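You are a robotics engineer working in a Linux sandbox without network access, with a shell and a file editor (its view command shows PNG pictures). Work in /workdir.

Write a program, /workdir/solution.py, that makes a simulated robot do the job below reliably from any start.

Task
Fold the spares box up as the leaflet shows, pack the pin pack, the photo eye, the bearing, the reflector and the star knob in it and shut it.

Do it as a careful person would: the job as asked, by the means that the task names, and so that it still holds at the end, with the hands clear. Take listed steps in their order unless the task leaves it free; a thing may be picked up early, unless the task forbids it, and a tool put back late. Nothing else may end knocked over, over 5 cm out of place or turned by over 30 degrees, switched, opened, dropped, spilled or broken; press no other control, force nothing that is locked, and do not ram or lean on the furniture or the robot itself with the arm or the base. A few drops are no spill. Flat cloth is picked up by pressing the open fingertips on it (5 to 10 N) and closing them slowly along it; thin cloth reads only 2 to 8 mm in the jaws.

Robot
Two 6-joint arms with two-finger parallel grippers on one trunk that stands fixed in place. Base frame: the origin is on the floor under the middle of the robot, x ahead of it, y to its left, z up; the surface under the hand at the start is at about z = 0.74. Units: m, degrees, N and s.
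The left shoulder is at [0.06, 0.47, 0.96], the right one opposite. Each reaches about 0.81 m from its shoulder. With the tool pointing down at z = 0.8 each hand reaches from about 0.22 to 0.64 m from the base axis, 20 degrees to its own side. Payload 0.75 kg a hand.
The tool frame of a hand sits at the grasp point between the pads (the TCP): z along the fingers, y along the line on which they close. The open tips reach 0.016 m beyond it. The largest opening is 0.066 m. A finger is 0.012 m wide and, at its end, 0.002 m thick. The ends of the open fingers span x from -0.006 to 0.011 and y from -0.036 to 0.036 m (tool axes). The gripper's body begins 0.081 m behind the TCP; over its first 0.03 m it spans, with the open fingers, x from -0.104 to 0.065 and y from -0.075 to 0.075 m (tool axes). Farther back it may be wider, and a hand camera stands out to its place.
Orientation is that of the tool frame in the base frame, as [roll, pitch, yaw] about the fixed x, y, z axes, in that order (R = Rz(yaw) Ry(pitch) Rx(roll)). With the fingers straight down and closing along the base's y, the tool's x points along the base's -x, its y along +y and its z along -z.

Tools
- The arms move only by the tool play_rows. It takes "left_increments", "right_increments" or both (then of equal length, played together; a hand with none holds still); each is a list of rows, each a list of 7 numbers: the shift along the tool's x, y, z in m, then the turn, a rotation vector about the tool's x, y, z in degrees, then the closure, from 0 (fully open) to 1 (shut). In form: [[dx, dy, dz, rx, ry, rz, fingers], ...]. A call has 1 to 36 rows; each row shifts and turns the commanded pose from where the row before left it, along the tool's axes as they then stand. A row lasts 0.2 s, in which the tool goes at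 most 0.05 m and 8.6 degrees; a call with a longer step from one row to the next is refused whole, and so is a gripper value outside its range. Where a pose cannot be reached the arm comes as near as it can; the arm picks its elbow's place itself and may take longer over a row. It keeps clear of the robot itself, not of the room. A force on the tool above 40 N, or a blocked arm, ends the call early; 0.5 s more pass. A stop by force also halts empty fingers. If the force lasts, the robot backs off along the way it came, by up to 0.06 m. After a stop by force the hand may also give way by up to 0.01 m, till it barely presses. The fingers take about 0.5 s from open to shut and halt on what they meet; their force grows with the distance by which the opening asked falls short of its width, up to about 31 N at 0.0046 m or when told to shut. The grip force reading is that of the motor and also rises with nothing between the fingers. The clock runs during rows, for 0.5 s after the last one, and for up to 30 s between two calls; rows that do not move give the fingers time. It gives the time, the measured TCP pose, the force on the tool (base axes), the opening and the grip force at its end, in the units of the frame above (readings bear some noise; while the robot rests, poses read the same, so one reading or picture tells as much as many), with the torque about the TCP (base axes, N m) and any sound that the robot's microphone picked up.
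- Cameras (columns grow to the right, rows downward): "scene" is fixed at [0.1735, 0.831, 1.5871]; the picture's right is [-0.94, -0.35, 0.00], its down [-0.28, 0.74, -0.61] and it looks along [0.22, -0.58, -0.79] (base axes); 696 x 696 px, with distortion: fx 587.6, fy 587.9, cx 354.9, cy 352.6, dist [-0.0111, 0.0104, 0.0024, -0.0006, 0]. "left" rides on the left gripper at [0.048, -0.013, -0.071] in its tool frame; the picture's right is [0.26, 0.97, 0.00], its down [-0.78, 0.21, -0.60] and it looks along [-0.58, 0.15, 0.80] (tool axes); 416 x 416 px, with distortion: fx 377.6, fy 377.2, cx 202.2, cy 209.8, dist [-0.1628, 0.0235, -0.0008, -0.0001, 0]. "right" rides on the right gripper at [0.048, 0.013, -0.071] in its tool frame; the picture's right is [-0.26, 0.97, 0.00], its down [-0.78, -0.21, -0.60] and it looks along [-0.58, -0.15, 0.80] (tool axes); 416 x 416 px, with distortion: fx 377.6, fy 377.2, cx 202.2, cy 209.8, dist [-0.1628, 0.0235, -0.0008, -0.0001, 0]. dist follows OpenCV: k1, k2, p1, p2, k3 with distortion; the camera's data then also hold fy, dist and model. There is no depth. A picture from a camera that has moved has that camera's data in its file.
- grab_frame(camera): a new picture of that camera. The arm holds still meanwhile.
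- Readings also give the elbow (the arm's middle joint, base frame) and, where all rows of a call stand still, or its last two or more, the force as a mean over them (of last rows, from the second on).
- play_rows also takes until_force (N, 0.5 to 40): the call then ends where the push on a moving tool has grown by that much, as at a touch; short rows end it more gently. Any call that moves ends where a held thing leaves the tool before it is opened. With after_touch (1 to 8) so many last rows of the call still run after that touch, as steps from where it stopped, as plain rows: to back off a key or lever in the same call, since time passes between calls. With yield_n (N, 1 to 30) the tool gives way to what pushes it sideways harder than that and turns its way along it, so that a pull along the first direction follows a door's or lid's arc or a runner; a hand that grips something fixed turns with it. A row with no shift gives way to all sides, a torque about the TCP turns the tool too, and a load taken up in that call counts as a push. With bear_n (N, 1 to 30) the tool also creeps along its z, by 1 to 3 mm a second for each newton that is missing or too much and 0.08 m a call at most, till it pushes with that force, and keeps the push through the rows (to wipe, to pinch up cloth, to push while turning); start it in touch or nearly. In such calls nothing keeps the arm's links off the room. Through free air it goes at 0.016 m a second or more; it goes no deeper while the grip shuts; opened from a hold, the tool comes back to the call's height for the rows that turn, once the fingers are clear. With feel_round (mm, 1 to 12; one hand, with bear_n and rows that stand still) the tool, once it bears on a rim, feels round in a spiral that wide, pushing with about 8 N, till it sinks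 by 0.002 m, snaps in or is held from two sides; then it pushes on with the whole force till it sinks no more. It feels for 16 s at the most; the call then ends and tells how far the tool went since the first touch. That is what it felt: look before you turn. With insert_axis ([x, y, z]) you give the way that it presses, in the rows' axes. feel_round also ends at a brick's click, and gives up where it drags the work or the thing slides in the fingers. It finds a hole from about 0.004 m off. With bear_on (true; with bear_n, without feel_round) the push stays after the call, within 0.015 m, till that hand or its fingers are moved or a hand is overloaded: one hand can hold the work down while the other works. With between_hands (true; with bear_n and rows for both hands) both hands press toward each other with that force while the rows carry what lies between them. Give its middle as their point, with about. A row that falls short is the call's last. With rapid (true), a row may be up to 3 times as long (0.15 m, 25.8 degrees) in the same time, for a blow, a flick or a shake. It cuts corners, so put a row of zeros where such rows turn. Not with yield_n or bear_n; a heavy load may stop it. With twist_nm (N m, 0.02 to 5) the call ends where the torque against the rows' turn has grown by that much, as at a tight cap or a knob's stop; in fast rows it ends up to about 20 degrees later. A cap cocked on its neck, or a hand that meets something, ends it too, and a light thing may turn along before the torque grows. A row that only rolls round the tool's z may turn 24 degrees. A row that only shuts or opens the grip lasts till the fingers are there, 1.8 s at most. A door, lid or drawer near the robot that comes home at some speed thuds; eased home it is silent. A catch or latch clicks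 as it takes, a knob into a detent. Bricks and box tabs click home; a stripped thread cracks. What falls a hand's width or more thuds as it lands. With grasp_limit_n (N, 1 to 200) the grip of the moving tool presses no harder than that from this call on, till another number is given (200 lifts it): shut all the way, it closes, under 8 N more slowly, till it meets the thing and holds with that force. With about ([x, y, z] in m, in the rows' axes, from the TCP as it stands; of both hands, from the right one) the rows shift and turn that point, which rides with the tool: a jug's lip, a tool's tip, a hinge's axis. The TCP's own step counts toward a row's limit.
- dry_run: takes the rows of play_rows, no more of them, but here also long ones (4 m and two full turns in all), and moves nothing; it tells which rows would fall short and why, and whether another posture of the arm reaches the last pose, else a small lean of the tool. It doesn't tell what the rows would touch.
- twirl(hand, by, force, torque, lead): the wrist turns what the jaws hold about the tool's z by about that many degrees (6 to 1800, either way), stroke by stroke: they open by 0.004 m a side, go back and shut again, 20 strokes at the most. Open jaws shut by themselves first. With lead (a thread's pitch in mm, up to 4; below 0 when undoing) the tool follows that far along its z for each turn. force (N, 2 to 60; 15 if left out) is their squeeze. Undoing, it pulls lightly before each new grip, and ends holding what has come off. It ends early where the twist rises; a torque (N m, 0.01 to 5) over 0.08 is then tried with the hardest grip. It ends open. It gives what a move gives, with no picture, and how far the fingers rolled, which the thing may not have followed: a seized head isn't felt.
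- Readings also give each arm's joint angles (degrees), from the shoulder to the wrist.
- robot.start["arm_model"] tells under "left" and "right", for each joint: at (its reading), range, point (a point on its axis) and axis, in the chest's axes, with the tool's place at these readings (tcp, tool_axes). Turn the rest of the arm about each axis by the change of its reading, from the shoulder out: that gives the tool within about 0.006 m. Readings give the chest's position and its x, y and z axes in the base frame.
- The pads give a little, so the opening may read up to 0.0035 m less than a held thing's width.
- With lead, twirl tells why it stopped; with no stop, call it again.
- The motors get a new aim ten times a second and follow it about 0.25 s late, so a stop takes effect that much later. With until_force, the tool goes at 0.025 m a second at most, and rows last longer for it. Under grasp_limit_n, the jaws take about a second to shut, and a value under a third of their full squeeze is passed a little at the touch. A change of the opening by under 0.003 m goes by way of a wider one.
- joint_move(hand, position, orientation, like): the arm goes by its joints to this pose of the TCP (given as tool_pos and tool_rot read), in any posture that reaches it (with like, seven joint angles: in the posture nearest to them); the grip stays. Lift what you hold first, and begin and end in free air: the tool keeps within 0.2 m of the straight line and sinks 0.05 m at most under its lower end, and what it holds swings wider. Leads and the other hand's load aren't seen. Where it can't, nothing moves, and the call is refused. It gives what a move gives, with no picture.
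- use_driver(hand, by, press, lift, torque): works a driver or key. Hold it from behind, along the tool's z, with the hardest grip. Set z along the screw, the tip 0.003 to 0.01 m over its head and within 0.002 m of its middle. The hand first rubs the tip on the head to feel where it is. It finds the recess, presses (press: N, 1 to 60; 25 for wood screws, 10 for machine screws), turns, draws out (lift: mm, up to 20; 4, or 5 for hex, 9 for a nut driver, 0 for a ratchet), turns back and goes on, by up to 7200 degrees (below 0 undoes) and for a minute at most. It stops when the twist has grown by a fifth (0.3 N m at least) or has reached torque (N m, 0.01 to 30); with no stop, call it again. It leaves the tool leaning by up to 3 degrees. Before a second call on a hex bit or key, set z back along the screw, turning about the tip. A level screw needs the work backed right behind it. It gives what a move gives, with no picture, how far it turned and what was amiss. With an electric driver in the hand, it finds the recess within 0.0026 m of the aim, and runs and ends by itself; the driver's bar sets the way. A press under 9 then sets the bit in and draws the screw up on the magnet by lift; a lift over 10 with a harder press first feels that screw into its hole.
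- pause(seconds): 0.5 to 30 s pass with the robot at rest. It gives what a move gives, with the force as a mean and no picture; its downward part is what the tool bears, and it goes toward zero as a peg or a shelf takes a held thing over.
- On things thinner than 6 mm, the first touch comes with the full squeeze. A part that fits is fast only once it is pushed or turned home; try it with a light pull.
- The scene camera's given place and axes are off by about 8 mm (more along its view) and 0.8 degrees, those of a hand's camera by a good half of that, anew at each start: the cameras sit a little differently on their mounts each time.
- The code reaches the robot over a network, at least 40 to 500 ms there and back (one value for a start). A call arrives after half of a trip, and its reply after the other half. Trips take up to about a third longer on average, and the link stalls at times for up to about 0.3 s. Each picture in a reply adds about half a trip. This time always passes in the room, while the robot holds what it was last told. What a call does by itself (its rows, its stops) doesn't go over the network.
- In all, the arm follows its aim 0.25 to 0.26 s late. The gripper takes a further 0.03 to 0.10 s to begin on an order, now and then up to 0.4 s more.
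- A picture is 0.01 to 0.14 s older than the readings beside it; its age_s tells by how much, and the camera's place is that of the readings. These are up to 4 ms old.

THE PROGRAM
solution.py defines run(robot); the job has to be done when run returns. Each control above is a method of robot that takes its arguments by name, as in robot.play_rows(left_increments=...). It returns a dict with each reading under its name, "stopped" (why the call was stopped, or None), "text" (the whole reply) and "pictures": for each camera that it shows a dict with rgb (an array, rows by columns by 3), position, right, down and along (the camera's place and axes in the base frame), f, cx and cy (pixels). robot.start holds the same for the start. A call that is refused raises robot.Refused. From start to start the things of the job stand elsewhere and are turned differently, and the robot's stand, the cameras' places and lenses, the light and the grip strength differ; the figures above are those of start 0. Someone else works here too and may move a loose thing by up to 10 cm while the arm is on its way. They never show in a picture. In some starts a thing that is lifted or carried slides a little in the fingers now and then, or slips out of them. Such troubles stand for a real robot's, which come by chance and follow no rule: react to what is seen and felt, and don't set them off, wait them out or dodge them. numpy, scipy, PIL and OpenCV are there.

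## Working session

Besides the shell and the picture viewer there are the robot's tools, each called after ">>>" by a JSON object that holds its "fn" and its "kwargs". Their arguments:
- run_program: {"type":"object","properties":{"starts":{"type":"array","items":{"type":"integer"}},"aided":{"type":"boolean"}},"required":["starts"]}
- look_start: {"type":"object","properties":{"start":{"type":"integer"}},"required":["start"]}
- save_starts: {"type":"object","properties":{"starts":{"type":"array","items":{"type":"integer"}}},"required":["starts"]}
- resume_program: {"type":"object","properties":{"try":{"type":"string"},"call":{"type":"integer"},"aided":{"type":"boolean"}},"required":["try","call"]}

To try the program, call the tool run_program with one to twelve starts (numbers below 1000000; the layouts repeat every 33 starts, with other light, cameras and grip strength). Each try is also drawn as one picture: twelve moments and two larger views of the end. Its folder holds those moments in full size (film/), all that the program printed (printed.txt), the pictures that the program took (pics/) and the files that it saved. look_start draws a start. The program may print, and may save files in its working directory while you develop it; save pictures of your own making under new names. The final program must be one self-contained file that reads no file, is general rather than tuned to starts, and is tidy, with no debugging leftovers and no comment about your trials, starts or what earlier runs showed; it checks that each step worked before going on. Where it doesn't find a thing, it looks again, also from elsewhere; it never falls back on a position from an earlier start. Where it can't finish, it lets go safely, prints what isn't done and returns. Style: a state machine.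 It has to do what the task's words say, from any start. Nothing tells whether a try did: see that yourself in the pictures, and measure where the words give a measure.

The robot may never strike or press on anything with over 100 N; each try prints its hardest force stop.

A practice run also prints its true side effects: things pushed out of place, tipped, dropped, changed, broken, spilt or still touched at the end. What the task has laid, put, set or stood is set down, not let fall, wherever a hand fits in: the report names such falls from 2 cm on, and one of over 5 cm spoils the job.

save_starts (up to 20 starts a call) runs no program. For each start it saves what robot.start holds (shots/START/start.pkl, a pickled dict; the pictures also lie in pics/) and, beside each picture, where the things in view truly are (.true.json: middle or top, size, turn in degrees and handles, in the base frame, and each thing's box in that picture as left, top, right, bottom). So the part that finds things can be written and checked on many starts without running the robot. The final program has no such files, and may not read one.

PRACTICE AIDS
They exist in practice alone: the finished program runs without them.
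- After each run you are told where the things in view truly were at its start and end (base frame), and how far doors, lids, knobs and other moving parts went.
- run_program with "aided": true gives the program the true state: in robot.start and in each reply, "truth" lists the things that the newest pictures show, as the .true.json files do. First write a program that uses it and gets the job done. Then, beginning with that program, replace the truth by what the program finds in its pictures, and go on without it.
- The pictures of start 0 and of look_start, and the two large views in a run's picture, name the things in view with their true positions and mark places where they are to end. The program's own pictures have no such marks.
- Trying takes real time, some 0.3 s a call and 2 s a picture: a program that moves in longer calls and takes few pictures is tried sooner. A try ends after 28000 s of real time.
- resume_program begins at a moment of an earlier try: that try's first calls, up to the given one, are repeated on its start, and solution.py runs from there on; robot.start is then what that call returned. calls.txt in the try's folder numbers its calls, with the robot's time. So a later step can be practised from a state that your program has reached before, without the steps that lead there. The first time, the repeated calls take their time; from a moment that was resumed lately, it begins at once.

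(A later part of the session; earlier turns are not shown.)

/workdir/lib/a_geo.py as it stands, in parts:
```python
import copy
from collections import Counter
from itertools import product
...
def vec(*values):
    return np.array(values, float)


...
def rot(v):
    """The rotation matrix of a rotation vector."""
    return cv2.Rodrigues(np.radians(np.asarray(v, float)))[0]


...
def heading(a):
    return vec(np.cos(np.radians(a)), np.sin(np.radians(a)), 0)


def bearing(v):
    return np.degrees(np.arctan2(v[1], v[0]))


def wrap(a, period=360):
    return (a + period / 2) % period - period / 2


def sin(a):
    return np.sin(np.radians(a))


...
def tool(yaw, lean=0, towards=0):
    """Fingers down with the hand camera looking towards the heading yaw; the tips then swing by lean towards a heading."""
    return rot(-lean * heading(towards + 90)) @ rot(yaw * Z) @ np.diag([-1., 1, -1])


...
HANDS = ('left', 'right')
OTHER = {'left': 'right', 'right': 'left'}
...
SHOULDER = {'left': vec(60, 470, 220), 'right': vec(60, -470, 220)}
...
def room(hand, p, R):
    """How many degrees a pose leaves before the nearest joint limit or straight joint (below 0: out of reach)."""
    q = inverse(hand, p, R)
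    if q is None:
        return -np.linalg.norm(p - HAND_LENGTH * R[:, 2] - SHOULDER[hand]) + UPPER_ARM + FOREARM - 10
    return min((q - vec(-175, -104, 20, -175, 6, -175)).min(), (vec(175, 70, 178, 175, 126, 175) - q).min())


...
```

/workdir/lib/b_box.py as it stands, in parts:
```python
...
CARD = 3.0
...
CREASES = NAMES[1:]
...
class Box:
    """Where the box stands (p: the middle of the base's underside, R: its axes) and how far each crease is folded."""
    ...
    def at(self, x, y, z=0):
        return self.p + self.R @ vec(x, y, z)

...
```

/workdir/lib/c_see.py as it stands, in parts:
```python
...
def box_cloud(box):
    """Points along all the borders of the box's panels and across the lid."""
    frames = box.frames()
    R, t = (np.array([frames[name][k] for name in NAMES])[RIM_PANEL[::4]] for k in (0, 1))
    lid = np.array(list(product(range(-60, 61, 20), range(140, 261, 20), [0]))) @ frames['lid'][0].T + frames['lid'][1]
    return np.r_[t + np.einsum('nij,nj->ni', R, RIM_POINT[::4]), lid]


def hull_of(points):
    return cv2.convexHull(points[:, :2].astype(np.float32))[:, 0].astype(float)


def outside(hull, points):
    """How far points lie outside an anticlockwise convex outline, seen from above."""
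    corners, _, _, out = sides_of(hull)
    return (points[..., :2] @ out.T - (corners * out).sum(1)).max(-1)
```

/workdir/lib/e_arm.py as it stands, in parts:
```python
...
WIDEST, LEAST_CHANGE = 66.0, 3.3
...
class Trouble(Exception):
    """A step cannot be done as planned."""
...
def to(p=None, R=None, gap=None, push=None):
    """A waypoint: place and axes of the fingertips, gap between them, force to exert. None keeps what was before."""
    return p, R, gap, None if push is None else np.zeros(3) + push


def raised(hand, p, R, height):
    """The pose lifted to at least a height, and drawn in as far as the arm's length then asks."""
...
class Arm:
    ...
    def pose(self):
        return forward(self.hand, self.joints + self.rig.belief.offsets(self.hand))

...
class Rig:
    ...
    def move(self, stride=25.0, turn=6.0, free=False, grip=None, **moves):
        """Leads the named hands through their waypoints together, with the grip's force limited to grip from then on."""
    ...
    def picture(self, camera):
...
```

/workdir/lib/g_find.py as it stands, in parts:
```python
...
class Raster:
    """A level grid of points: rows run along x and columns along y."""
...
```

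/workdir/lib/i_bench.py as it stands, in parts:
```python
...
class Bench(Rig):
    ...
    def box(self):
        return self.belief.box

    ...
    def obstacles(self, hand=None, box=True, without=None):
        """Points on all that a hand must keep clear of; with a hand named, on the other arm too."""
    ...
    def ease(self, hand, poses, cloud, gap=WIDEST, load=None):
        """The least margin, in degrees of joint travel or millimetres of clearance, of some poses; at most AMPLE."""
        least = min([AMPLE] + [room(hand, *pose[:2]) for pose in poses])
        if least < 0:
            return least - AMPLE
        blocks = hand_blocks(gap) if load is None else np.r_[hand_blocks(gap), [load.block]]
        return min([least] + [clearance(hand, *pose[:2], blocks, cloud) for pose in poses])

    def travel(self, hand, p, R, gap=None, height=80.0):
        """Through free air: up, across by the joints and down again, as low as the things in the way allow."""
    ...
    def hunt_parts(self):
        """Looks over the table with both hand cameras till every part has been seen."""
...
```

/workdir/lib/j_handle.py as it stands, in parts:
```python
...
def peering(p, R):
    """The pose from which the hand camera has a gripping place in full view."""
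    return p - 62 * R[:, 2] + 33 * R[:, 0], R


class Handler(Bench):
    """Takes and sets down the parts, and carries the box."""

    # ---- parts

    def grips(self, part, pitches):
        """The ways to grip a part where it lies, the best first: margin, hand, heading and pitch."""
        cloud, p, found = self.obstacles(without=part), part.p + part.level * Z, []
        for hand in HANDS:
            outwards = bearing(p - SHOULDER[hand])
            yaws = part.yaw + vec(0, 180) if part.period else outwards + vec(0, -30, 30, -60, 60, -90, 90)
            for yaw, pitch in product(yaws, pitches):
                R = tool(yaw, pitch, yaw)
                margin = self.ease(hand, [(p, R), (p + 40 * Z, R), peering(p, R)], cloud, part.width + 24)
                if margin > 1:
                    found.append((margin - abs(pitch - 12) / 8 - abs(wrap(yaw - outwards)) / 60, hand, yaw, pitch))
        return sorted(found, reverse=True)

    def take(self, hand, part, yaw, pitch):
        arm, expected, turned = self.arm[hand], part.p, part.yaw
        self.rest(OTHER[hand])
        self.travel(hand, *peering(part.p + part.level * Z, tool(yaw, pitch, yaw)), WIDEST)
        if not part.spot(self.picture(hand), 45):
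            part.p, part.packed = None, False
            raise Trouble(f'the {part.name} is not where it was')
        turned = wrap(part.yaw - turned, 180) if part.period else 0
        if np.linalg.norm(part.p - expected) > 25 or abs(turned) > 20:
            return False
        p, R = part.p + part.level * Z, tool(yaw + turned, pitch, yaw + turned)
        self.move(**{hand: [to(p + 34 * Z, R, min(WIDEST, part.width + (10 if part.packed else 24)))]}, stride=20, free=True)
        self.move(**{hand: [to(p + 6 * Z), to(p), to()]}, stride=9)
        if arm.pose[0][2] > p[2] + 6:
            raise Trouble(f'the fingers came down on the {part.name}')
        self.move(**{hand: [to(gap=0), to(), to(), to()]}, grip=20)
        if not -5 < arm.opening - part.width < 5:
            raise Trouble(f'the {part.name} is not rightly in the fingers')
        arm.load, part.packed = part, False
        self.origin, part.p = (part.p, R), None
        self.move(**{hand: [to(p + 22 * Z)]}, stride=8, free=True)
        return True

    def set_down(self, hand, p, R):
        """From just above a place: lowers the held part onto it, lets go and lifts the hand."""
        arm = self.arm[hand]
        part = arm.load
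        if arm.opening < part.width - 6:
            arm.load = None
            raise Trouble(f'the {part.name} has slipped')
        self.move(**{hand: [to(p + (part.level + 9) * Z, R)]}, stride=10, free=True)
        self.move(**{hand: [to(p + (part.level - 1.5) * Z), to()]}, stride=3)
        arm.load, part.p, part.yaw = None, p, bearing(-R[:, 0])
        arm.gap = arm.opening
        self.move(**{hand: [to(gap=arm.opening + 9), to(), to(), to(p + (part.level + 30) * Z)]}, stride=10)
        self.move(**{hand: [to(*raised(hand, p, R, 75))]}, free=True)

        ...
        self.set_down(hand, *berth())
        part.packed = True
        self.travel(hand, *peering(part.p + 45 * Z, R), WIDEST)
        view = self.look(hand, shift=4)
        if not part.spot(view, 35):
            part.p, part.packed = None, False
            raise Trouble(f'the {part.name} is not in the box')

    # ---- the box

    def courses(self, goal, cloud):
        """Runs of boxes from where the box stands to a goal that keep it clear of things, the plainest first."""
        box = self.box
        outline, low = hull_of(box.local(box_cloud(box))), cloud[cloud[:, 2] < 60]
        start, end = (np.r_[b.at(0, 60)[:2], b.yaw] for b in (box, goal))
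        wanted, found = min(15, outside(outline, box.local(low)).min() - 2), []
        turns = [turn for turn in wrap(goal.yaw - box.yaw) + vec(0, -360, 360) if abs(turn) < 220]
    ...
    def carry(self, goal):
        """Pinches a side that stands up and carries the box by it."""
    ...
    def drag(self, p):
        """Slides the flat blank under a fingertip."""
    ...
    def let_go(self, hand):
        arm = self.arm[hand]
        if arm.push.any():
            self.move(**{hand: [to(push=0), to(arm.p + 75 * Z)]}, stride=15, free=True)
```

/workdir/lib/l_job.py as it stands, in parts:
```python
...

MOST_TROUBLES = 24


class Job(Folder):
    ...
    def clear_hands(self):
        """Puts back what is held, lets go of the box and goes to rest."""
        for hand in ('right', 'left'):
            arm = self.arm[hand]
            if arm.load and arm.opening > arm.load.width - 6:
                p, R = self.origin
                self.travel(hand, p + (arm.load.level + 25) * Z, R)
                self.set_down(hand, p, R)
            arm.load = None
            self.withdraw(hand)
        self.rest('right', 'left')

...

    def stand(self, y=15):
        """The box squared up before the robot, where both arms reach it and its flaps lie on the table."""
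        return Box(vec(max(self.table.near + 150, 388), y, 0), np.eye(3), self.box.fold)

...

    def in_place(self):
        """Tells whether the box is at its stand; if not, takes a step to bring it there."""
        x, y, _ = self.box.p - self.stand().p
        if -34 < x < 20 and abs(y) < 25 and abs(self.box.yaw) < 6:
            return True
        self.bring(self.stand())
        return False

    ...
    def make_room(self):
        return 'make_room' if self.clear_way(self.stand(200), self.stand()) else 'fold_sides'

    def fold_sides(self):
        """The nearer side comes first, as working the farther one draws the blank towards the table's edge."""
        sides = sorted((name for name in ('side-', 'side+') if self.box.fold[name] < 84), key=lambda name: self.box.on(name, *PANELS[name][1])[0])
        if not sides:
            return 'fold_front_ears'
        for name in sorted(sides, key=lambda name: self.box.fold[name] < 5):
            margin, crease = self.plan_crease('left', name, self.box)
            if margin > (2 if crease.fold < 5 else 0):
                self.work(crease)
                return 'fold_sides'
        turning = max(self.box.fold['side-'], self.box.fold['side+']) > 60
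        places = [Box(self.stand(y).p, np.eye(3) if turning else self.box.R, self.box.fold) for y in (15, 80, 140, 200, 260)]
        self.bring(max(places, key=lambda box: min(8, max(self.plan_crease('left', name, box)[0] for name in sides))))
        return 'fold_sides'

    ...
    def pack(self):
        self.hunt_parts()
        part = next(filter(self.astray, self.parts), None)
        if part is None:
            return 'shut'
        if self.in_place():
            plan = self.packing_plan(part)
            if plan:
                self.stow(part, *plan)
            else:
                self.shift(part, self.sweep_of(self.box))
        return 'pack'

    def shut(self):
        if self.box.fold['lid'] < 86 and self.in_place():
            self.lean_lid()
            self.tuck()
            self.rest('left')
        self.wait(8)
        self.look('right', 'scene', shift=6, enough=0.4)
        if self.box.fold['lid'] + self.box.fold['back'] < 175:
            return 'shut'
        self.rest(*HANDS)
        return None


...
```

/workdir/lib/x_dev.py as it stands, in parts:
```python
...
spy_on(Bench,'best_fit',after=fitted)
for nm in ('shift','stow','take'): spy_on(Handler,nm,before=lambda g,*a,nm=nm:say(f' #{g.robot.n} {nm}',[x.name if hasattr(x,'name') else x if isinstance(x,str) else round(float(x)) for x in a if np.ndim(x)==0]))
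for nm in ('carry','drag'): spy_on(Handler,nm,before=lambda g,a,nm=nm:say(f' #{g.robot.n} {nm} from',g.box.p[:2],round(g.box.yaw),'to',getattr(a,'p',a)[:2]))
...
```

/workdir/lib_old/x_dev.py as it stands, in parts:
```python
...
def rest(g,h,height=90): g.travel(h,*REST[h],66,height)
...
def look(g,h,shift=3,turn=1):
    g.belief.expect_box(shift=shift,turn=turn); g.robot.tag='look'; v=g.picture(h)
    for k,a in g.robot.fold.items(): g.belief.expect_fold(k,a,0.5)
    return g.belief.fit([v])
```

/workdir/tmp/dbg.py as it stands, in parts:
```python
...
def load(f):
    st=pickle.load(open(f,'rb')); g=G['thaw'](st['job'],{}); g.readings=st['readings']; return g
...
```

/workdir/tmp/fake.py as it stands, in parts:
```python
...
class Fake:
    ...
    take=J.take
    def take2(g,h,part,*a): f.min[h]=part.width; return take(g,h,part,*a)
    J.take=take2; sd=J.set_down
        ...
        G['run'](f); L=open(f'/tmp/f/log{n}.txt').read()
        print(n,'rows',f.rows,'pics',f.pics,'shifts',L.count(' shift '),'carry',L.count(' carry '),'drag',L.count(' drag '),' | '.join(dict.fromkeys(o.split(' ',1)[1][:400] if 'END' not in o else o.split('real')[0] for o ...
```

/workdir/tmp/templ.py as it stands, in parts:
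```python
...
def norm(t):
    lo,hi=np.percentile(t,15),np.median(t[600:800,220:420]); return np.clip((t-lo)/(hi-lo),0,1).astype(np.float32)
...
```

View /workdir/tmp/plan.png

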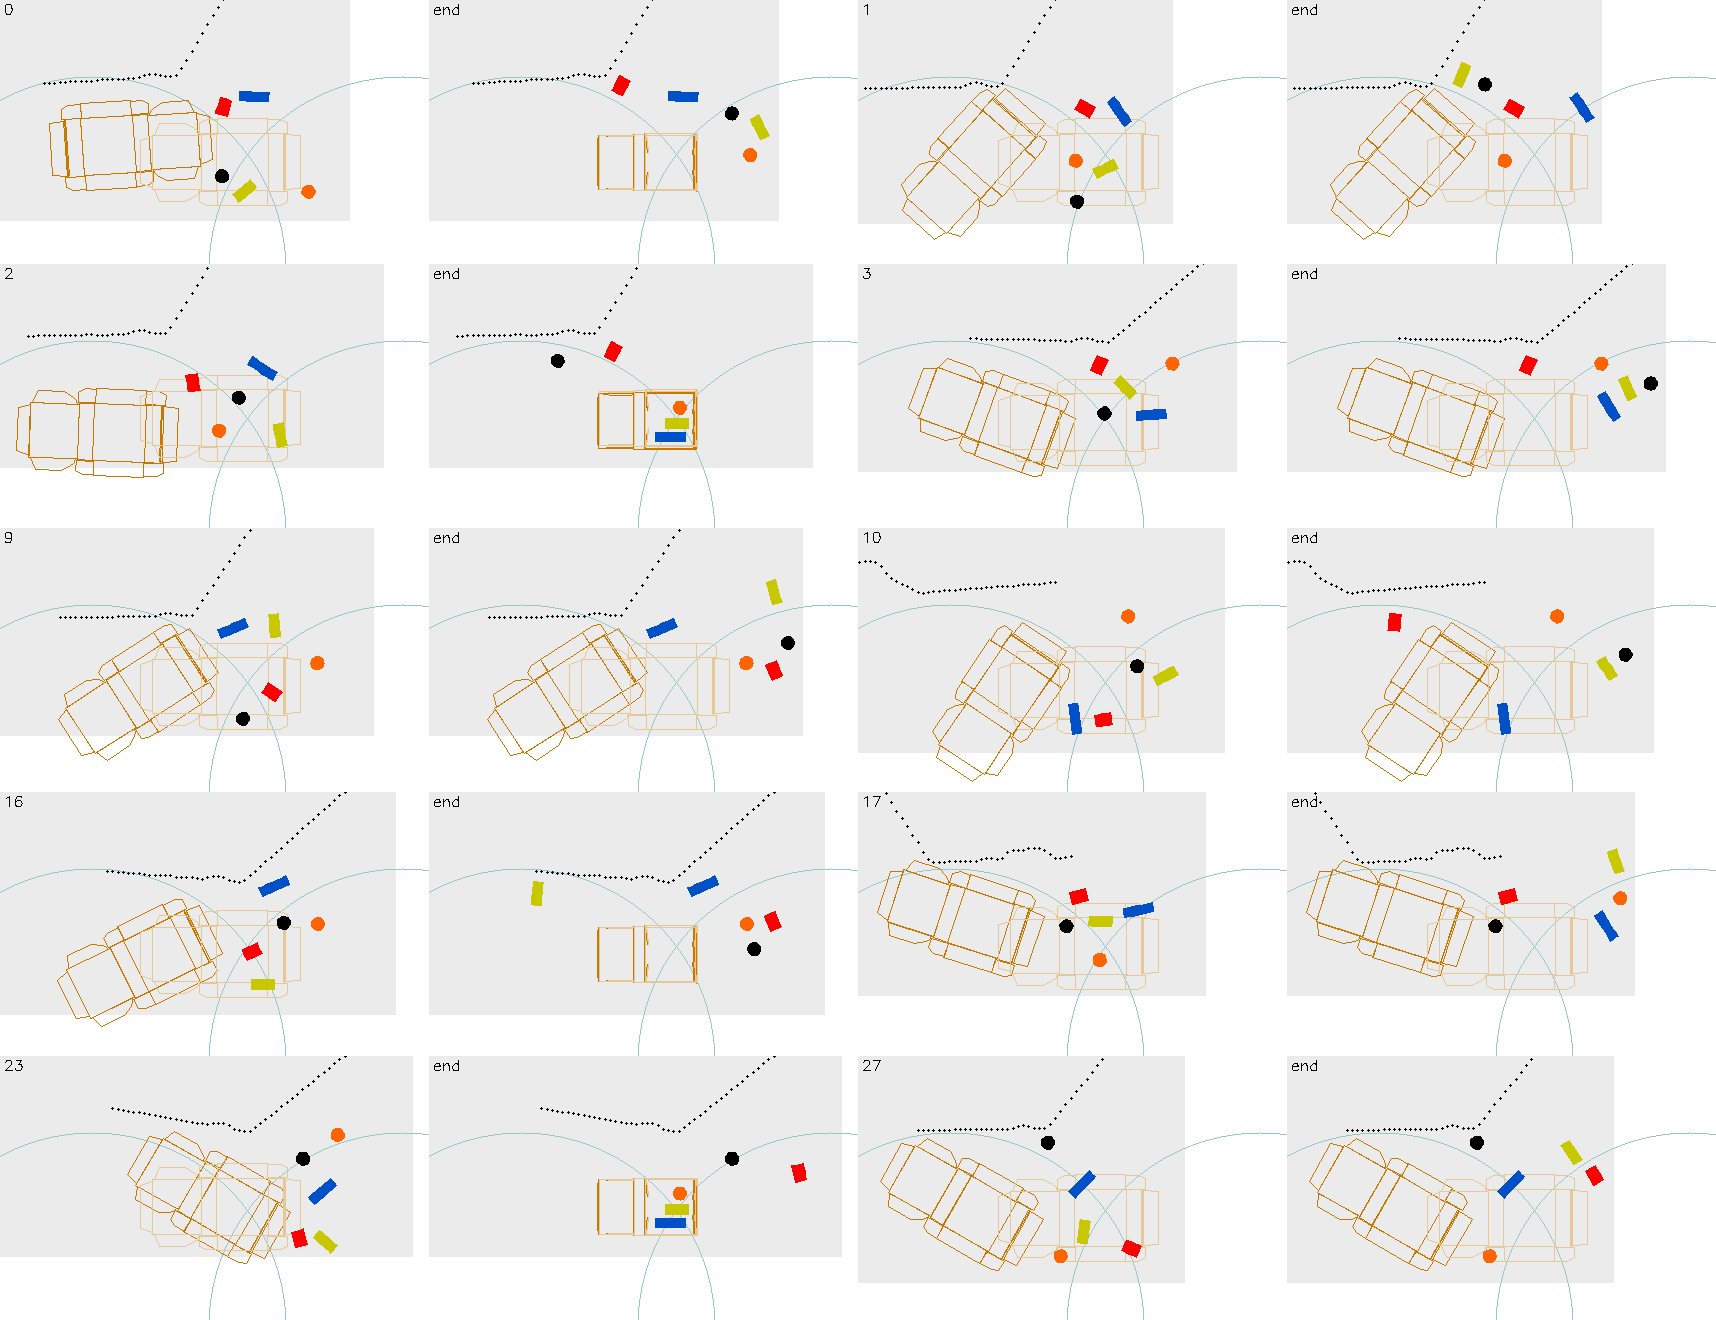

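```bash
cd /workdir && python - <<'E'
import re
s=open('lib/j_handle.py').read()
a=s.index("    def grips(self"); b=s.index("    def set_down")
s=s[:a]+'''    def grips(self, part, pitches=(15, 5, 24, 33, 40, -15, -30)):
        """The ways to grip a part where it lies, the best first."""
        cloud, found = self.obstacles(without=part), []
        rolls = [roll for roll in (0, -12, 12, -20, 20) if part.level + part.width * abs(sin(roll)) < part.height - 3]
        for hand in HANDS:
            outwards = bearing(part.p - SHOULDER[hand])
            yaws = part.yaw + vec(0, 180) if part.period else outwards + vec(0, -30, 30, -60, 60, -90, 90)
            for yaw, pitch, roll in product(yaws, pitches, rolls if part.period else [0]):
                p, R = grip_pose(part, part.p, yaw, pitch, roll)
                margin = self.ease(hand, [(p, R), (p + 40 * Z, R), peering(p, R)], cloud, part.width + 24)
                if margin > 1:
                    found.append(Grip(margin - abs(pitch - 12) / 8 - abs(roll) / 2 - abs(wrap(yaw - outwards)) / 60, hand, yaw, pitch, roll))
        return sorted(found, reverse=True)

    def take(self, part, grip):
        """Looks at a part from close by and lifts it. Tells whether it did; if the part lies otherwise, the grip needs planning anew."""
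        hand, arm, expected, turned = grip.hand, self.arm[grip.hand], part.p, part.yaw
        self.rest(OTHER[hand])
        self.travel(hand, *peering(*grip_pose(part, part.p, *grip[2:])), WIDEST)
        if not part.spot(self.picture(hand), 45):
            part.p, part.packed = None, False
            raise Trouble(f'the {part.name} is not where it was')
        turned = wrap(part.yaw - turned, 180) if part.period else 0
        if np.linalg.norm(part.p - expected) > 25 or abs(turned) > 20:
            return False
        p, R = grip_pose(part, part.p, grip.yaw + turned, grip.pitch, grip.roll)
        self.move(**{hand: [to(p + 34 * Z, R, min(WIDEST, part.width + (10 if part.packed else 24)))]}, stride=20, free=True)
        self.move(**{hand: [to(p + 6 * Z), to(p), to()]}, stride=9)
        if arm.pose[0][2] > p[2] + 6:
            raise Trouble(f'the fingers came down on the {part.name}')
        self.move(**{hand: [to(gap=0), to(), to(), to()]}, grip=20)
        if not -5 < arm.opening - part.width < 5:
            raise Trouble(f'the {part.name} is not rightly in the fingers')
        arm.load, part.packed = part, False
        self.origin, part.p = (part.p, R), None
        self.move(**{hand: [to(p + 22 * Z)]}, stride=8, free=True)
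        return True

'''+s[b:]
s=s.replace('''class Handler(Bench):''','''def grip_pose(part, place, yaw, pitch, roll=0):
    """The pose in which a part that lies at a place is held: pitched along the part, and rolled across it."""
    level = part.level + 5 * abs(sin(pitch)) + part.width / 2 * abs(sin(roll))
    return place + level * Z, rot(roll * heading(yaw)) @ tool(yaw, pitch, yaw)


Grip = namedtuple('Grip', 'merit hand yaw pitch roll')


class Handler(Bench):''')
a=s.index("    def set_down"); b=s.index("    # ---- the box")
s=s[:a]+'''    def set_down(self, hand, place, p, R):
        """From just above a place: lowers the held part onto it, lets go and lifts the hand."""
        arm = self.arm[hand]
        part = arm.load
        if arm.opening < part.width - 6:
            arm.load = None
            raise Trouble(f'the {part.name} has slipped')
        self.move(**{hand: [to(p + 12 * Z, R)]}, stride=10, free=True)
        self.move(**{hand: [to(p - 1.5 * Z), to()]}, stride=3)
        arm.load, part.p, part.yaw = None, place, bearing(-R[:, 0])
        arm.gap = arm.opening
        self.move(**{hand: [to(gap=arm.opening + 9), to(), to(), to(p + 30 * Z)]}, stride=10)
        self.move(**{hand: [to(*raised(hand, p, R, 75))]}, free=True)

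    def free_spots(self, part, hand, keep_out):
        """Places on the table for a part, lying along the line from the shoulder, the handiest first."""
        spots = Raster((self.table.near + 30, self.table.right + 30), (720, 620), 14).points.reshape(-1, 3)
        reach = np.linalg.norm((spots - SHOULDER[hand])[:, :2], axis=1)
        cost = np.maximum(reach - 480, 0) + 0.3 * np.linalg.norm(spots - part.p, axis=1)
        usable = (reach < 710) & (outside(keep_out, spots) > 36)
        others = self.obstacles(without=part)
        others = others[others[:, 2] < 60, :2]
        for spacing in (34, 24):
            for spot in spots[usable][cost[usable].argsort()]:
                yaw = bearing(spot - SHOULDER[hand])
                points = part.points(spot, yaw)
                if (self.table.margin(points).min() > 18 and outside(keep_out, points).min() > spacing - 6
                        and np.linalg.norm(others[:, None] - points[:, :2], axis=2).min() > spacing):
                    yield spot, yaw

    def shift(self, part, keep_out, later):
        """Moves a part outside an outline, to where it can be taken again beside the later box; tells whether there was a way."""
        cloud, walls = self.obstacles(without=part), box_cloud(later)
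        grips = {(grip.hand, grip.pitch): grip for grip in reversed(self.grips(part))}
        for grip in sorted(grips.values(), key=lambda grip: 8 * (grip.hand == 'left') - grip.merit):
            hand, pitches = grip.hand, [grip.pitch + change for change in (0, -12, 12) if grip.pitch + change < 37]
            for spot, outwards in self.free_spots(part, hand, keep_out):
                again = (grip_pose(part, spot, outwards, pitch) for pitch in (15, 24, 33))
                if all(self.ease(hand, [pose, peering(*pose)], np.r_[cloud, walls], part.width + 24) < 6 for pose in again):
                    continue
                for p, R in (grip_pose(part, spot, outwards + 180 * (grip.pitch < 0), pitch) for pitch in pitches):
                    if self.ease(hand, [(p, R), (p + 40 * Z, R)], cloud, part.width + 12) > 6:
                        if self.take(part, grip):
                            self.travel(hand, p + 25 * Z, R, height=part.level + 36)
                            self.set_down(hand, spot, p, R)
                        return True
        return False

    def berth(self, part, lying, pitch):
        """A part's place in the box, and the pose that holds it there."""
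        place = self.box.at(*part.berth, CARD)
        return place, *grip_pose(part, place, self.box.yaw + lying, pitch)

    def packing_plan(self, part):
        """The best grip with which a part can be put into its berth, with the hand's heading and pitch there."""
        cloud, plans, margins = self.obstacles(without=part), [], {}
        for hand, lying, pitch in product(HANDS, (90, -90), (15, 5, 21, -10)):
            _, p, R = self.berth(part, lying, pitch)
            margin = min(self.ease(hand, [(p, R)], cloud[cloud[:, 2] > 55], part.width + 5),
                         self.ease(hand, [(p + 65 * Z, R)], cloud, part.width, part))
            if margin > 0:
                margins[hand, lying, pitch] = margin - abs(wrap(lying - bearing(p - SHOULDER[hand]))) / 30
        for grip, ((hand, lying, pitch), margin) in product(self.grips(part), margins.items()):
            if hand == grip.hand and abs(pitch - grip.pitch) <= 12 and abs(grip.roll) <= 12:
                plans.append((grip.merit + margin - abs(pitch - grip.pitch) / 4, grip, lying, pitch))
        return max(plans)[1:] if plans else None

    def stow(self, part, grip, lying, pitch):
        """Puts a part into its berth, and looks whether it lies there."""
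        hand = grip.hand
        if not self.take(part, grip):
            return
        _, p, R = self.berth(part, lying, pitch)
        self.travel(hand, p + 60 * Z, R, height=p[2] + 60)
        self.look(hand, 'scene', shift=4)
        place, p, R = self.berth(part, lying, pitch)
        self.move(**{hand: [to(p + 52 * Z, R)]}, free=True)
        self.set_down(hand, place, p, R)
        part.packed = True
        self.travel(hand, *peering(part.p + 45 * Z, R), WIDEST)
        view = self.look(hand, shift=4)
        if not part.spot(view, 35):
            part.p, part.packed = None, False
            raise Trouble(f'the {part.name} is not in the box')

'''+s[b:]
open('lib/j_handle.py','w').write(s)
s=open('lib/a_geo.py').read().replace("import Counter","import Counter, namedtuple"); open('lib/a_geo.py','w').write(s)
s=open('lib/l_job.py').read()
s=s.replace("""                p, R = self.origin
                self.travel(hand, p + (arm.load.level + 25) * Z, R)
                self.set_down(hand, p, R)""","""                place, p, R = self.origin
                self.travel(hand, p + 25 * Z, R)
                self.set_down(hand, place, p, R)""")
a=s.index("    def stand("); b=s.index("    def in_place")
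s=s[:a]+'''    def stand(self, fold=None):
        """The box squared up before the robot, where both arms reach it and its wings lie on the table."""
        x = max(self.table.near + 134, 388)
        return Box(vec(x, 15 - 0.6 * (x - 388), 0), np.eye(3), {**self.box.fold, **(fold or {})})

    def sweep_of(self, *boxes):
        """The outline of the table that the box covers on its way through these places."""
        return hull_of(np.concatenate([np.r_[box_cloud(box), [box.at(0, -195 if box.fold['front'] < 60 else -100)]] for box in boxes]))

    def shift_one(self, parts, *boxes):
        """Moves one of the parts out of the box's way to its stand through these places."""
        keep_out = self.sweep_of(self.box, *boxes, self.stand({'side-': 85, 'side+': 85}))
        if not any(self.shift(part, keep_out, self.stand(READY_TO_PACK)) for part in parts):
            raise Trouble(f'there is no way to move the {parts[0].name}')

    def clear_way(self, *boxes):
        """Moves one part that lies in the box's way through these places, if any does; tells whether one did."""
        self.hunt_parts()
        way = self.sweep_of(self.box, *boxes)
        in_the_way = [part for part in self.parts if not part.packed and outside(way, part.points()).min() < 14]
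        if in_the_way:
            self.shift_one(sorted(in_the_way, key=lambda part: part.p[1]), *boxes)
        return bool(in_the_way)

    def bring(self, goal):
        for hand in HANDS:
            self.let_go(hand)
        if self.clear_way(goal):
            return
        if max(self.box.fold['side-'], self.box.fold['side+']) > 60:
            self.carry(goal)
        else:
            self.drag(goal.p)

'''+s[b:]
s=s.replace('''        return 'make_room' if self.clear_way(self.stand(200), self.stand()) else 'fold_sides'
''','''        """Working the sides draws the blank to and fro, so it needs some room."""
        shifted = [Box(self.box.at(x, 0), self.box.R) for x in (-30, 20)]
        return 'make_room' if self.clear_way(*shifted) else 'fold_sides'
''')
s=s.replace("""        places = [Box(self.stand(y).p, np.eye(3) if turning else self.box.R, self.box.fold) for y in (15, 80, 140, 200, 260)]
""","""        places = [Box(vec(max(self.table.near + 150, 388), y, 0), np.eye(3) if turning else self.box.R, self.box.fold)
                  for y in sorted(range(20, 381, 60), key=lambda y: abs(y - self.box.p[1]))]
""")
a=s.index("        part = next(filter(self.astray"); b=s.index("    def shut(")
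s=s[:a]+'''        parts = list(filter(self.astray, self.parts))
        if not parts:
            return 'shut'
        if self.in_place():
            for part in parts:
                if plan := self.packing_plan(part):
                    self.stow(part, *plan)
                    break
            else:
                self.shift_one(parts)
        return 'pack'

'''+s[b:]
s=s.replace("MOST_TROUBLES = 24\n","""MOST_TROUBLES = 24
READY_TO_PACK = {**dict.fromkeys(CREASES, 90), 'back': 43, 'lid': 2, 'flap': 45}
""")
open('lib/l_job.py','w').write(s)
s=open('lib/j_handle.py').read().replace("self.origin, part.p = (part.p, R), None","self.origin, part.p = (part.p, p, R), None"); open('lib/j_handle.py','w').write(s)
s=open('lib/x_dev.py').read()
s=s.replace("[x.name if hasattr(x,'name') else x if isinstance(x,str) else round(float(x)) for x in a if np.ndim(x)==0]","a[0].name,a[0].p[:2],*([a[1].hand,np.array(a[1][2:]),*a[2:]] if nm!='shift' else [])")
open('lib/x_dev.py','w').write(s)
s=open('tmp/fake.py').read()
s=s.replace("def take2(g,h,part,*a): f.min[h]=part.width; return take(g,h,part,*a)","def take2(g,part,gr): f.min[gr.hand]=part.width; return take(g,part,gr)").replace("'shifts',L.count(' shift ')","'shifts',L.count(' take ')-L.count(' stow ')")
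open('tmp/fake.py','w').write(s)
E
./mk && time tmp/fall
```

```text
0 rows 3072 pics 126 shifts 4 carry 1 drag 0 END #598 t=614 
1 rows 3031 pics 127 shifts 5 carry 1 drag 0 END #607 t=606 
2 rows 2951 pics 129 shifts 4 carry 2 drag 0 END #603 t=590 
3 rows 2789 pics 125 shifts 3 carry 1 drag 0 END #583 t=558 
4 rows 2893 pics 125 shifts 3 carry 1 drag 0 END #584 t=579 
5 rows 3032 pics 126 shifts 4 carry 1 drag 0 END #594 t=606 
6 rows 2874 pics 127 shifts 2 carry 2 drag 0 END #580 t=575 
7 rows 2948 pics 127 shifts 5 carry 1 drag 0 END #605 t=590 
8 rows 3248 pics 126 shifts 4 carry 1 drag 0 END #608 t=650 
9 rows 2854 pics 125 shifts 3 carry 1 drag 0 END #583 t=571 
10 rows 2806 pics 126 shifts 4 carry 1 drag 0 END #592 t=561 
11 rows 2967 pics 128 shifts 3 carry 2 drag 0 END #590 t=593 
12 rows 2958 pics 128 shifts 3 carry 2 drag 0 END #595 t=592 
13 rows 2890 pics 126 shifts 4 carry 1 drag 0 END #593 t=578 
14 rows 2983 pics 126 shifts 4 carry 1 drag 0 END #595 t=597 
15 rows 3047 pics 129 shifts 4 carry 2 drag 0 END #605 t=609 
16 rows 2841 pics 126 shifts 4 carry 1 drag 0 END #593 t=568 
17 rows 3158 pics 127 shifts 5 carry 1 drag 0 END #605 t=632 
18 rows 2884 pics 126 shifts 4 carry 1 drag 0 END #594 t=577 
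19 rows 2829 pics 126 shifts 4 carry 1 drag 0 END #593 t=566 
20 rows 2918 pics 125 shifts 3 carry 1 drag 0 END #585 t=584 
21 rows 2794 pics 125 shifts 3 carry 1 drag 0 END #582 t=559 
22 rows 2815 pics 126 shifts 4 carry 1 drag 0 END #593 t=563 
23 rows 2721 pics 126 shifts 2 carry 1 drag 1 END #575 t=544 
24 rows 2869 pics 126 shifts 4 carry 1 drag 0 END #594 t=574 
25 rows 3005 pics 130 shifts 5 carry 2 drag 0 END #613 t=601 
26 rows 2769 pics 128 shifts 3 carry 2 drag 0 END #590 t=554 
27 rows 966 pics 35 shifts 3 carry 0 drag 0 Trouble while folding in the front ears: there is no way to move the pin pack | END #192 t=193 
28 rows 2808 pics 125 shifts 3 carry 1 drag 0 END #581 t=562 
29 rows 3253 pics 126 shifts 4 carry 1 drag 0 END #607 t=651 
30 rows 2917 pics 129 shifts 4 carry 2 drag 0 END #603 t=583 
31 rows 2828 pics 126 shifts 4 carry 1 drag 0 END #593 t=566 
32 rows 3010 pics 127 shifts 5 carry 1 drag 0 END #606 t=602 
real	1m44.524s
user	3m13.863s
sys	0m1.425s
```

>>> {"fn": "run_program", "kwargs": {"starts": [28,21,9], "aided": true}}

```text
start 28: the program ran to its end; ended at 620 s after 305 calls; force stops 0; side effects: none; picture: runs/061_start28/film.png
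truly, at the start (base frame, m): spares box middle [0.353, 0.171, 0.741], turned 12.0 degrees; pin pack middle [0.604, -0.255, 0.751], turned 31.0 degrees; spares box inside top [0.353, 0.173, 0.743], turned 12.0 degrees; photo eye middle [0.325, -0.156, 0.75], turned -74.0 degrees; bearing middle [0.278, -0.279, 0.748], turned -25.0 degrees; reflector middle [0.362, -0.074, 0.748], turned -174.0 degrees; star knob middle [0.448, -0.054, 0.752], turned -40.0 degrees; spares box front wall middle [0.375, 0.072, 0.741], turned to -0.0 degrees (shut 90.0, open 0.0); spares box right side middle [0.46, 0.195, 0.741], turned to 0.0 degrees (shut 90.0, open 0.0); spares box wall top middle [0.38, 0.047, 0.741], turned to -0.0 degrees (shut 90.0, open 0.0); spares box right front ear middle [0.482, 0.093, 0.741], turned to -0.0 degrees (shut 90.0, open 0.0); spares box inner wall middle [0.386, 0.022, 0.741], turned to 0.0 degrees (shut 90.0, open 0.0); spares box back wall middle [0.331, 0.271, 0.741], turned to -0.0 degrees (shut 90.0, open 0.0); spares box left side middle [0.246, 0.148, 0.741], turned to 0.0 degrees (shut 90.0, open 0.0); spares box right back ear middle [0.438, 0.293, 0.741], turned to 0.0 degrees (shut 90.0, open 0.0); spares box left front ear middle [0.269, 0.046, 0.741], turned to -0.0 degrees (shut 90.0, open 0.0)
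truly, at the end (base frame, m): spares box middle [0.392, 0.139, 0.741], turned -1.0 degrees; pin pack middle [0.604, -0.255, 0.751], turned 31.0 degrees; spares box inside top [0.392, 0.141, 0.743], turned -1.0 degrees; photo eye middle [0.325, -0.156, 0.75], turned -74.0 degrees; bearing middle [0.278, -0.279, 0.748], turned -25.0 degrees; reflector middle [0.386, -0.26, 0.748], turned -147.0 degrees; star knob middle [0.489, -0.246, 0.752], turned -58.0 degrees; spares box left back ear middle [0.293, 0.236, 0.765], turned to -39.8 degrees (shut 90.0, open 0.0); spares box left side middle [0.307, 0.14, 0.764], turned to 94.7 degrees (shut 90.0, open 0.0); spares box left front ear middle [0.288, 0.043, 0.765], turned to -39.5 degrees (shut 90.0, open 0.0); spares box left lid wing middle [0.296, 0.342, 0.742], turned to 0.0 degrees (shut 90.0, open 0.0); spares box back wall middle [0.393, 0.241, 0.742], turned to 0.1 degrees (shut 90.0, open 0.0); spares box lid middle [0.395, 0.337, 0.742], turned to -0.1 degrees (shut 90.0, open 0.0); spares box front wall middle [0.39, 0.037, 0.742], turned to 0.5 degrees (shut 90.0, open 0.0)
truly, parts that move: spares box front wall turns from 90 (shut) to 0 (open) degrees: -0 at the start, -0 to 0.7 on the way, 0.5 at the end; spares box right side turns from 90 (shut) to 0 (open) degrees: 0 at the start, 0 to 161.3 on the way, 94.8 at the end; spares box wall top turns from 90 (shut) to 0 (open) degrees: -0 at the start, -0.1 to -0 on the way, -0.1 at the end; spares box right front ear turns from 90 (shut) to 0 (open) degrees: -0 at the start, -74.2 to -0 on the way, -37.9 at the end; spares box inner wall turns from 90 (shut) to 0 (open) degrees: 0 at the start, -0.1 to 0 on the way, -0.1 at the end; spares box back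 wall turns from 90 (shut) to 0 (open) degrees: -0 at the start, -0 to 0.2 on the way, 0.1 at the end; spares box left side turns from 90 (shut) to 0 (open) degrees: 0 at the start, 0 to 162.2 on the way, 94.7 at the end; spares box right back ear turns from 90 (shut) to 0 (open) degrees: 0 at the start, -74.7 to 0.1 on the way, -38.5 at the end
#54 Trouble while folding up the sides: stopped in row 2 (left hand): the held thing left the tool; the commanded pose is now the measured one
#203 Trouble while folding in the front ears: the photo eye is not where it was
#212 Trouble while folding in the front ears: the reflector is not rightly in the fingers
#229 Trouble while folding in the front ears: the photo eye is not where it was
#235 Trouble while folding in the front ears: the photo eye is not where it was
#241 Trouble while folding in the front ears: the photo eye is not where it was
#247 Trouble while folding in the front ears: the photo eye is not where it was
#253 Trouble while folding in the front ears: the photo eye is not where it was
#259 Trouble while folding in the front ears: the photo eye is not where it was
#265 Trouble while folding in the front ears: the photo eye is not where it was
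#271 Trouble while folding in the front ears: the photo eye is not where it was
#277 Trouble while folding in the front ears: the photo eye is not where it was
#283 Trouble while folding in the front ears: the photo eye is not where it was
#289 Trouble while folding in the front ears: the photo eye is not where it was
#295 Trouble while folding in the front ears: the photo eye is not where it was
#301 Trouble while folding in the front ears: the photo eye is not where it was
#305 Not done: folding in the front ears, rolling the front wall in, creasing the wings and the flap, folding in the back ears, raising the back wall, packing the parts, shutting the lid.
END #305 t=620 real 1217s cpu 61s fold_front_ears {'survey': 1, 'calibrate': 2, 'make_room': 1, 'fold_sides': 16, 'fold_front_ears': 17}

start 21: the program ran to its end; ended at 887 s after 429 calls; force stops 1, the hardest at 40 N; side effects: none; picture: runs/061_start21/film.png
truly, at the start (base frame, m): spares box middle [0.44, 0.325, 0.741], turned -1.0 degrees; pin pack middle [0.334, -0.022, 0.751], turned -134.0 degrees; spares box inside top [0.44, 0.327, 0.743], turned -1.0 degrees; photo eye middle [0.471, -0.023, 0.75], turned -175.0 degrees; bearing middle [0.422, -0.224, 0.748], turned 24.0 degrees; reflector middle [0.532, -0.161, 0.748], turned 23.0 degrees; star knob middle [0.477, 0.075, 0.752], turned 66.0 degrees; spares box left front ear middle [0.329, 0.223, 0.741], turned to -0.0 degrees (shut 90.0, open 0.0); spares box wall top middle [0.437, 0.197, 0.741], turned to -0.0 degrees (shut 90.0, open 0.0); spares box front wall middle [0.438, 0.223, 0.741], turned to -0.0 degrees (shut 90.0, open 0.0); spares box inner wall middle [0.437, 0.172, 0.741], turned to 0.0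 degrees (shut 90.0, open 0.0); spares box left side middle [0.33, 0.327, 0.741], turned to 0.0 degrees (shut 90.0, open 0.0); spares box right front ear middle [0.547, 0.219, 0.741], turned to -0.0 degrees (shut 90.0, open 0.0); spares box right side middle [0.549, 0.323, 0.741], turned to 0.0 degrees (shut 90.0, open 0.0); spares box left back ear middle [0.333, 0.428, 0.741], turned to 0.0 degrees (shut 90.0, open 0.0); spares box back wall middle [0.441, 0.427, 0.741], turned to -0.0 degrees (shut 90.0, open 0.0)
truly, at the end (base frame, m): spares box middle [0.392, 0.03, 0.742], turned -5.0 degrees; pin pack middle [0.489, -0.271, 0.751], turned -155.0 degrees; spares box inside top [0.392, 0.031, 0.743], turned -5.0 degrees; photo eye middle [0.376, -0.313, 0.75], turned -154.0 degrees; bearing middle [0.422, -0.224, 0.748], turned 24.0 degrees; reflector middle [0.532, -0.161, 0.748], turned 23.0 degrees; star knob middle [0.567, 0.306, 0.752], turned 117.0 degrees; spares box left back ear middle [0.294, 0.133, 0.762], turned to -40.7 degrees (shut 90.0, open 0.0); spares box left lid wing middle [0.31, 0.238, 0.742], turned to 0.0 degrees (shut 90.0, open 0.0); spares box left front ear middle [0.272, -0.054, 0.761], turned to -52.7 degrees (shut 90.0, open 0.0); spares box inner wall middle [0.382, -0.087, 0.779], turned to 44.8 degrees (shut 90.0, open 0.0); spares box left side middle [0.303, 0.037, 0.764], turned to 82.8 degrees (shut 90.0, open 0.0); spares box wall top middle [0.381, -0.094, 0.756], turned to 52.1 degrees (shut 90.0, open 0.0); spares box front wall middle [0.383, -0.071, 0.747], turned to 14.2 degrees (shut 90.0, open 0.0); spares box lid middle [0.408, 0.227, 0.741], turned to 0.0 degrees (shut 90.0, open 0.0); spares box back wall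 middle [0.4, 0.131, 0.742], turned to -0.0 degrees (shut 90.0, open 0.0)
truly, parts that move: spares box left front ear turns from 90 (shut) to 0 (open) degrees: -0 at the start, -88.8 to -0 on the way, -52.7 at the end; spares box wall top turns from 90 (shut) to 0 (open) degrees: -0 at the start, -0.1 to 120.7 on the way, 52.1 at the end; spares box front wall turns from 90 (shut) to 0 (open) degrees: -0 at the start, -0.2 to 84.7 on the way, 14.2 at the end; spares box inner wall turns from 90 (shut) to 0 (open) degrees: 0 at the start, -0.3 to 100.3 on the way, 44.8 at the end; spares box left side turns from 90 (shut) to 0 (open) degrees: 0 at the start, 0 to 162.1 on the way, 82.8 at the end; spares box right front ear turns from 90 (shut) to 0 (open) degrees: -0 at the start, -64.1 to 0.3 on the way, -31.3 at the end; spares box right side turns from 90 (shut) to 0 (open) degrees: 0 at the start, 0 to 158.9 on the way, 83.2 at the end; spares box left back ear turns from 90 (shut) to 0 (open) degrees: 0 at the start, -77.4 to 0.2 on the way, -40.7 at the end
#215 Trouble while folding in the front ears: stopped in row 3 (right hand): the held thing left the tool; the commanded pose is now the measured one
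#224 Trouble while folding in the front ears: stopped in row 1 (right hand): the held thing left the tool; the commanded pose is now the measured one
#294 Trouble while folding in the front ears: stopped in row 8 (left hand): the force on the tool passed its limit at 40 N (the readings are from after the stop); the commanded pose is now the measured one
#310 Trouble while folding in the front ears: stopped in row 17 (right hand): the arm was blocked (hand on something outside); the commanded pose is now the measured one
#423 Not done: rolling the front wall in, creasing the wings and the flap, folding in the back ears, raising the back wall, packing the parts, shutting the lid.
END #429 t=887 real 1817s cpu 39s roll_front {'survey': 1, 'calibrate': 2, 'make_room': 1, 'fold_sides': 14, 'fold_front_ears': 11, 'roll_front': 7}

start 9: the program ran to its end; ended at 633 s after 297 calls; force stops 0; side effects: none; picture: runs/061_start9/film.png
truly, at the start (base frame, m): spares box middle [0.413, 0.278, 0.741], turned 33.0 degrees; pin pack middle [0.576, 0.044, 0.751], turned -67.0 degrees; spares box inside top [0.412, 0.28, 0.743], turned 33.0 degrees; photo eye middle [0.584, -0.082, 0.75], turned 4.0 degrees; bearing middle [0.47, -0.212, 0.748], turned 121.0 degrees; reflector middle [0.382, -0.074, 0.748], turned 55.0 degrees; star knob middle [0.302, 0.014, 0.752], turned -14.0 degrees; spares box left side middle [0.321, 0.22, 0.741], turned to 0.0 degrees (shut 90.0, open 0.0); spares box left front ear middle [0.377, 0.132, 0.741], turned to -0.0 degrees (shut 90.0, open 0.0); spares box front wall middle [0.468, 0.193, 0.741], turned to -0.0 degrees (shut 90.0, open 0.0); spares box left back ear middle [0.267, 0.305, 0.741], turned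 to 0.0 degrees (shut 90.0, open 0.0); spares box wall top middle [0.482, 0.171, 0.741], turned to -0.0 degrees (shut 90.0, open 0.0); spares box back wall middle [0.358, 0.364, 0.741], turned to -0.0 degrees (shut 90.0, open 0.0); spares box inner wall middle [0.495, 0.149, 0.741], turned to 0.0 degrees (shut 90.0, open 0.0); spares box right side middle [0.505, 0.337, 0.741], turned to 0.0 degrees (shut 90.0, open 0.0); spares box right front ear middle [0.561, 0.249, 0.741], turned to -0.0 degrees (shut 90.0, open 0.0)
truly, at the end (base frame, m): spares box middle [0.404, 0.021, 0.741], turned 1.0 degrees; pin pack middle [0.576, 0.044, 0.751], turned -67.0 degrees; spares box inside top [0.404, 0.022, 0.743], turned 1.0 degrees; photo eye middle [0.584, -0.082, 0.75], turned 4.0 degrees; bearing middle [0.47, -0.212, 0.748], turned 121.0 degrees; reflector middle [0.319, -0.226, 0.748], turned 44.0 degrees; star knob middle [0.407, -0.252, 0.752], turned -77.0 degrees; spares box left front ear middle [0.319, -0.084, 0.764], turned to 2.5 degrees (shut 90.0, open 0.0); spares box inner wall middle [0.406, -0.132, 0.747], turned to 13.4 degrees (shut 90.0, open 0.0); spares box left lid wing middle [0.303, 0.221, 0.742], turned to 0.0 degrees (shut 90.0, open 0.0); spares box left back ear middle [0.309, 0.12, 0.764], turned to -15.3 degrees (shut 90.0, open 0.0); spares box wall top middle [0.405, -0.107, 0.742], turned to -0.4 degrees (shut 90.0, open 0.0); spares box front wall middle [0.405, -0.081, 0.742], turned to 0.1 degrees (shut 90.0, open 0.0); spares box left side middle [0.317, 0.02, 0.764], turned to 88.6 degrees (shut 90.0, open 0.0); spares box right front ear middle [0.501, -0.081, 0.764], turned to -19.8 degrees (shut 90.0, open 0.0); spares box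 lid middle [0.402, 0.219, 0.742], turned to -0.0 degrees (shut 90.0, open 0.0)
truly, parts that move: spares box left side turns from 90 (shut) to 0 (open) degrees: 0 at the start, 0 to 150.6 on the way, 88.6 at the end; spares box left front ear turns from 90 (shut) to 0 (open) degrees: -0 at the start, -36 to 21.3 on the way, 2.5 at the end; spares box front wall turns from 90 (shut) to 0 (open) degrees: -0 at the start, -2.7 to 0.6 on the way, 0.1 at the end; spares box left back ear turns from 90 (shut) to 0 (open) degrees: 0 at the start, -36.6 to 0.1 on the way, -15.3 at the end; spares box wall top turns from 90 (shut) to 0 (open) degrees: -0 at the start, -0.4 to 14.8 on the way, -0.4 at the end; spares box back wall turns from 90 (shut) to 0 (open) degrees: -0 at the start, -0.6 to 0.8 on the way, 0 at the end; spares box inner wall turns from 90 (shut) to 0 (open) degrees: 0 at the start, 0 to 32.8 on the way, 13.4 at the end; spares box right side turns from 90 (shut) to 0 (open) degrees: 0 at the start, 0 to 153 on the way, 89.7 at the end
#159 Trouble while folding in the front ears: the star knob is not rightly in the fingers
#168 Trouble while folding in the front ears: the star knob is not rightly in the fingers
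#177 Trouble while folding in the front ears: the star knob is not rightly in the fingers
#186 Trouble while folding in the front ears: the star knob is not rightly in the fingers
#195 Trouble while folding in the front ears: the star knob is not rightly in the fingers
#204 Trouble while folding in the front ears: the star knob is not rightly in the fingers
#213 Trouble while folding in the front ears: the star knob is not rightly in the fingers
#222 Trouble while folding in the front ears: the star knob is not rightly in the fingers
#235 Trouble while folding in the front ears: the star knob is not rightly in the fingers
#291 Not done: folding in the front ears, rolling the front wall in, creasing the wings and the flap, folding in the back ears, raising the back wall, packing the parts, shutting the lid.
END #297 t=633 real 1232s cpu 33s fold_front_ears {'survey': 1, 'calibrate': 2, 'make_room': 1, 'fold_sides': 11, 'fold_front_ears': 17}
```

```bash
cd /workdir; ls runs | tail -3
```

```text
061_start21
061_start28
061_start9
```

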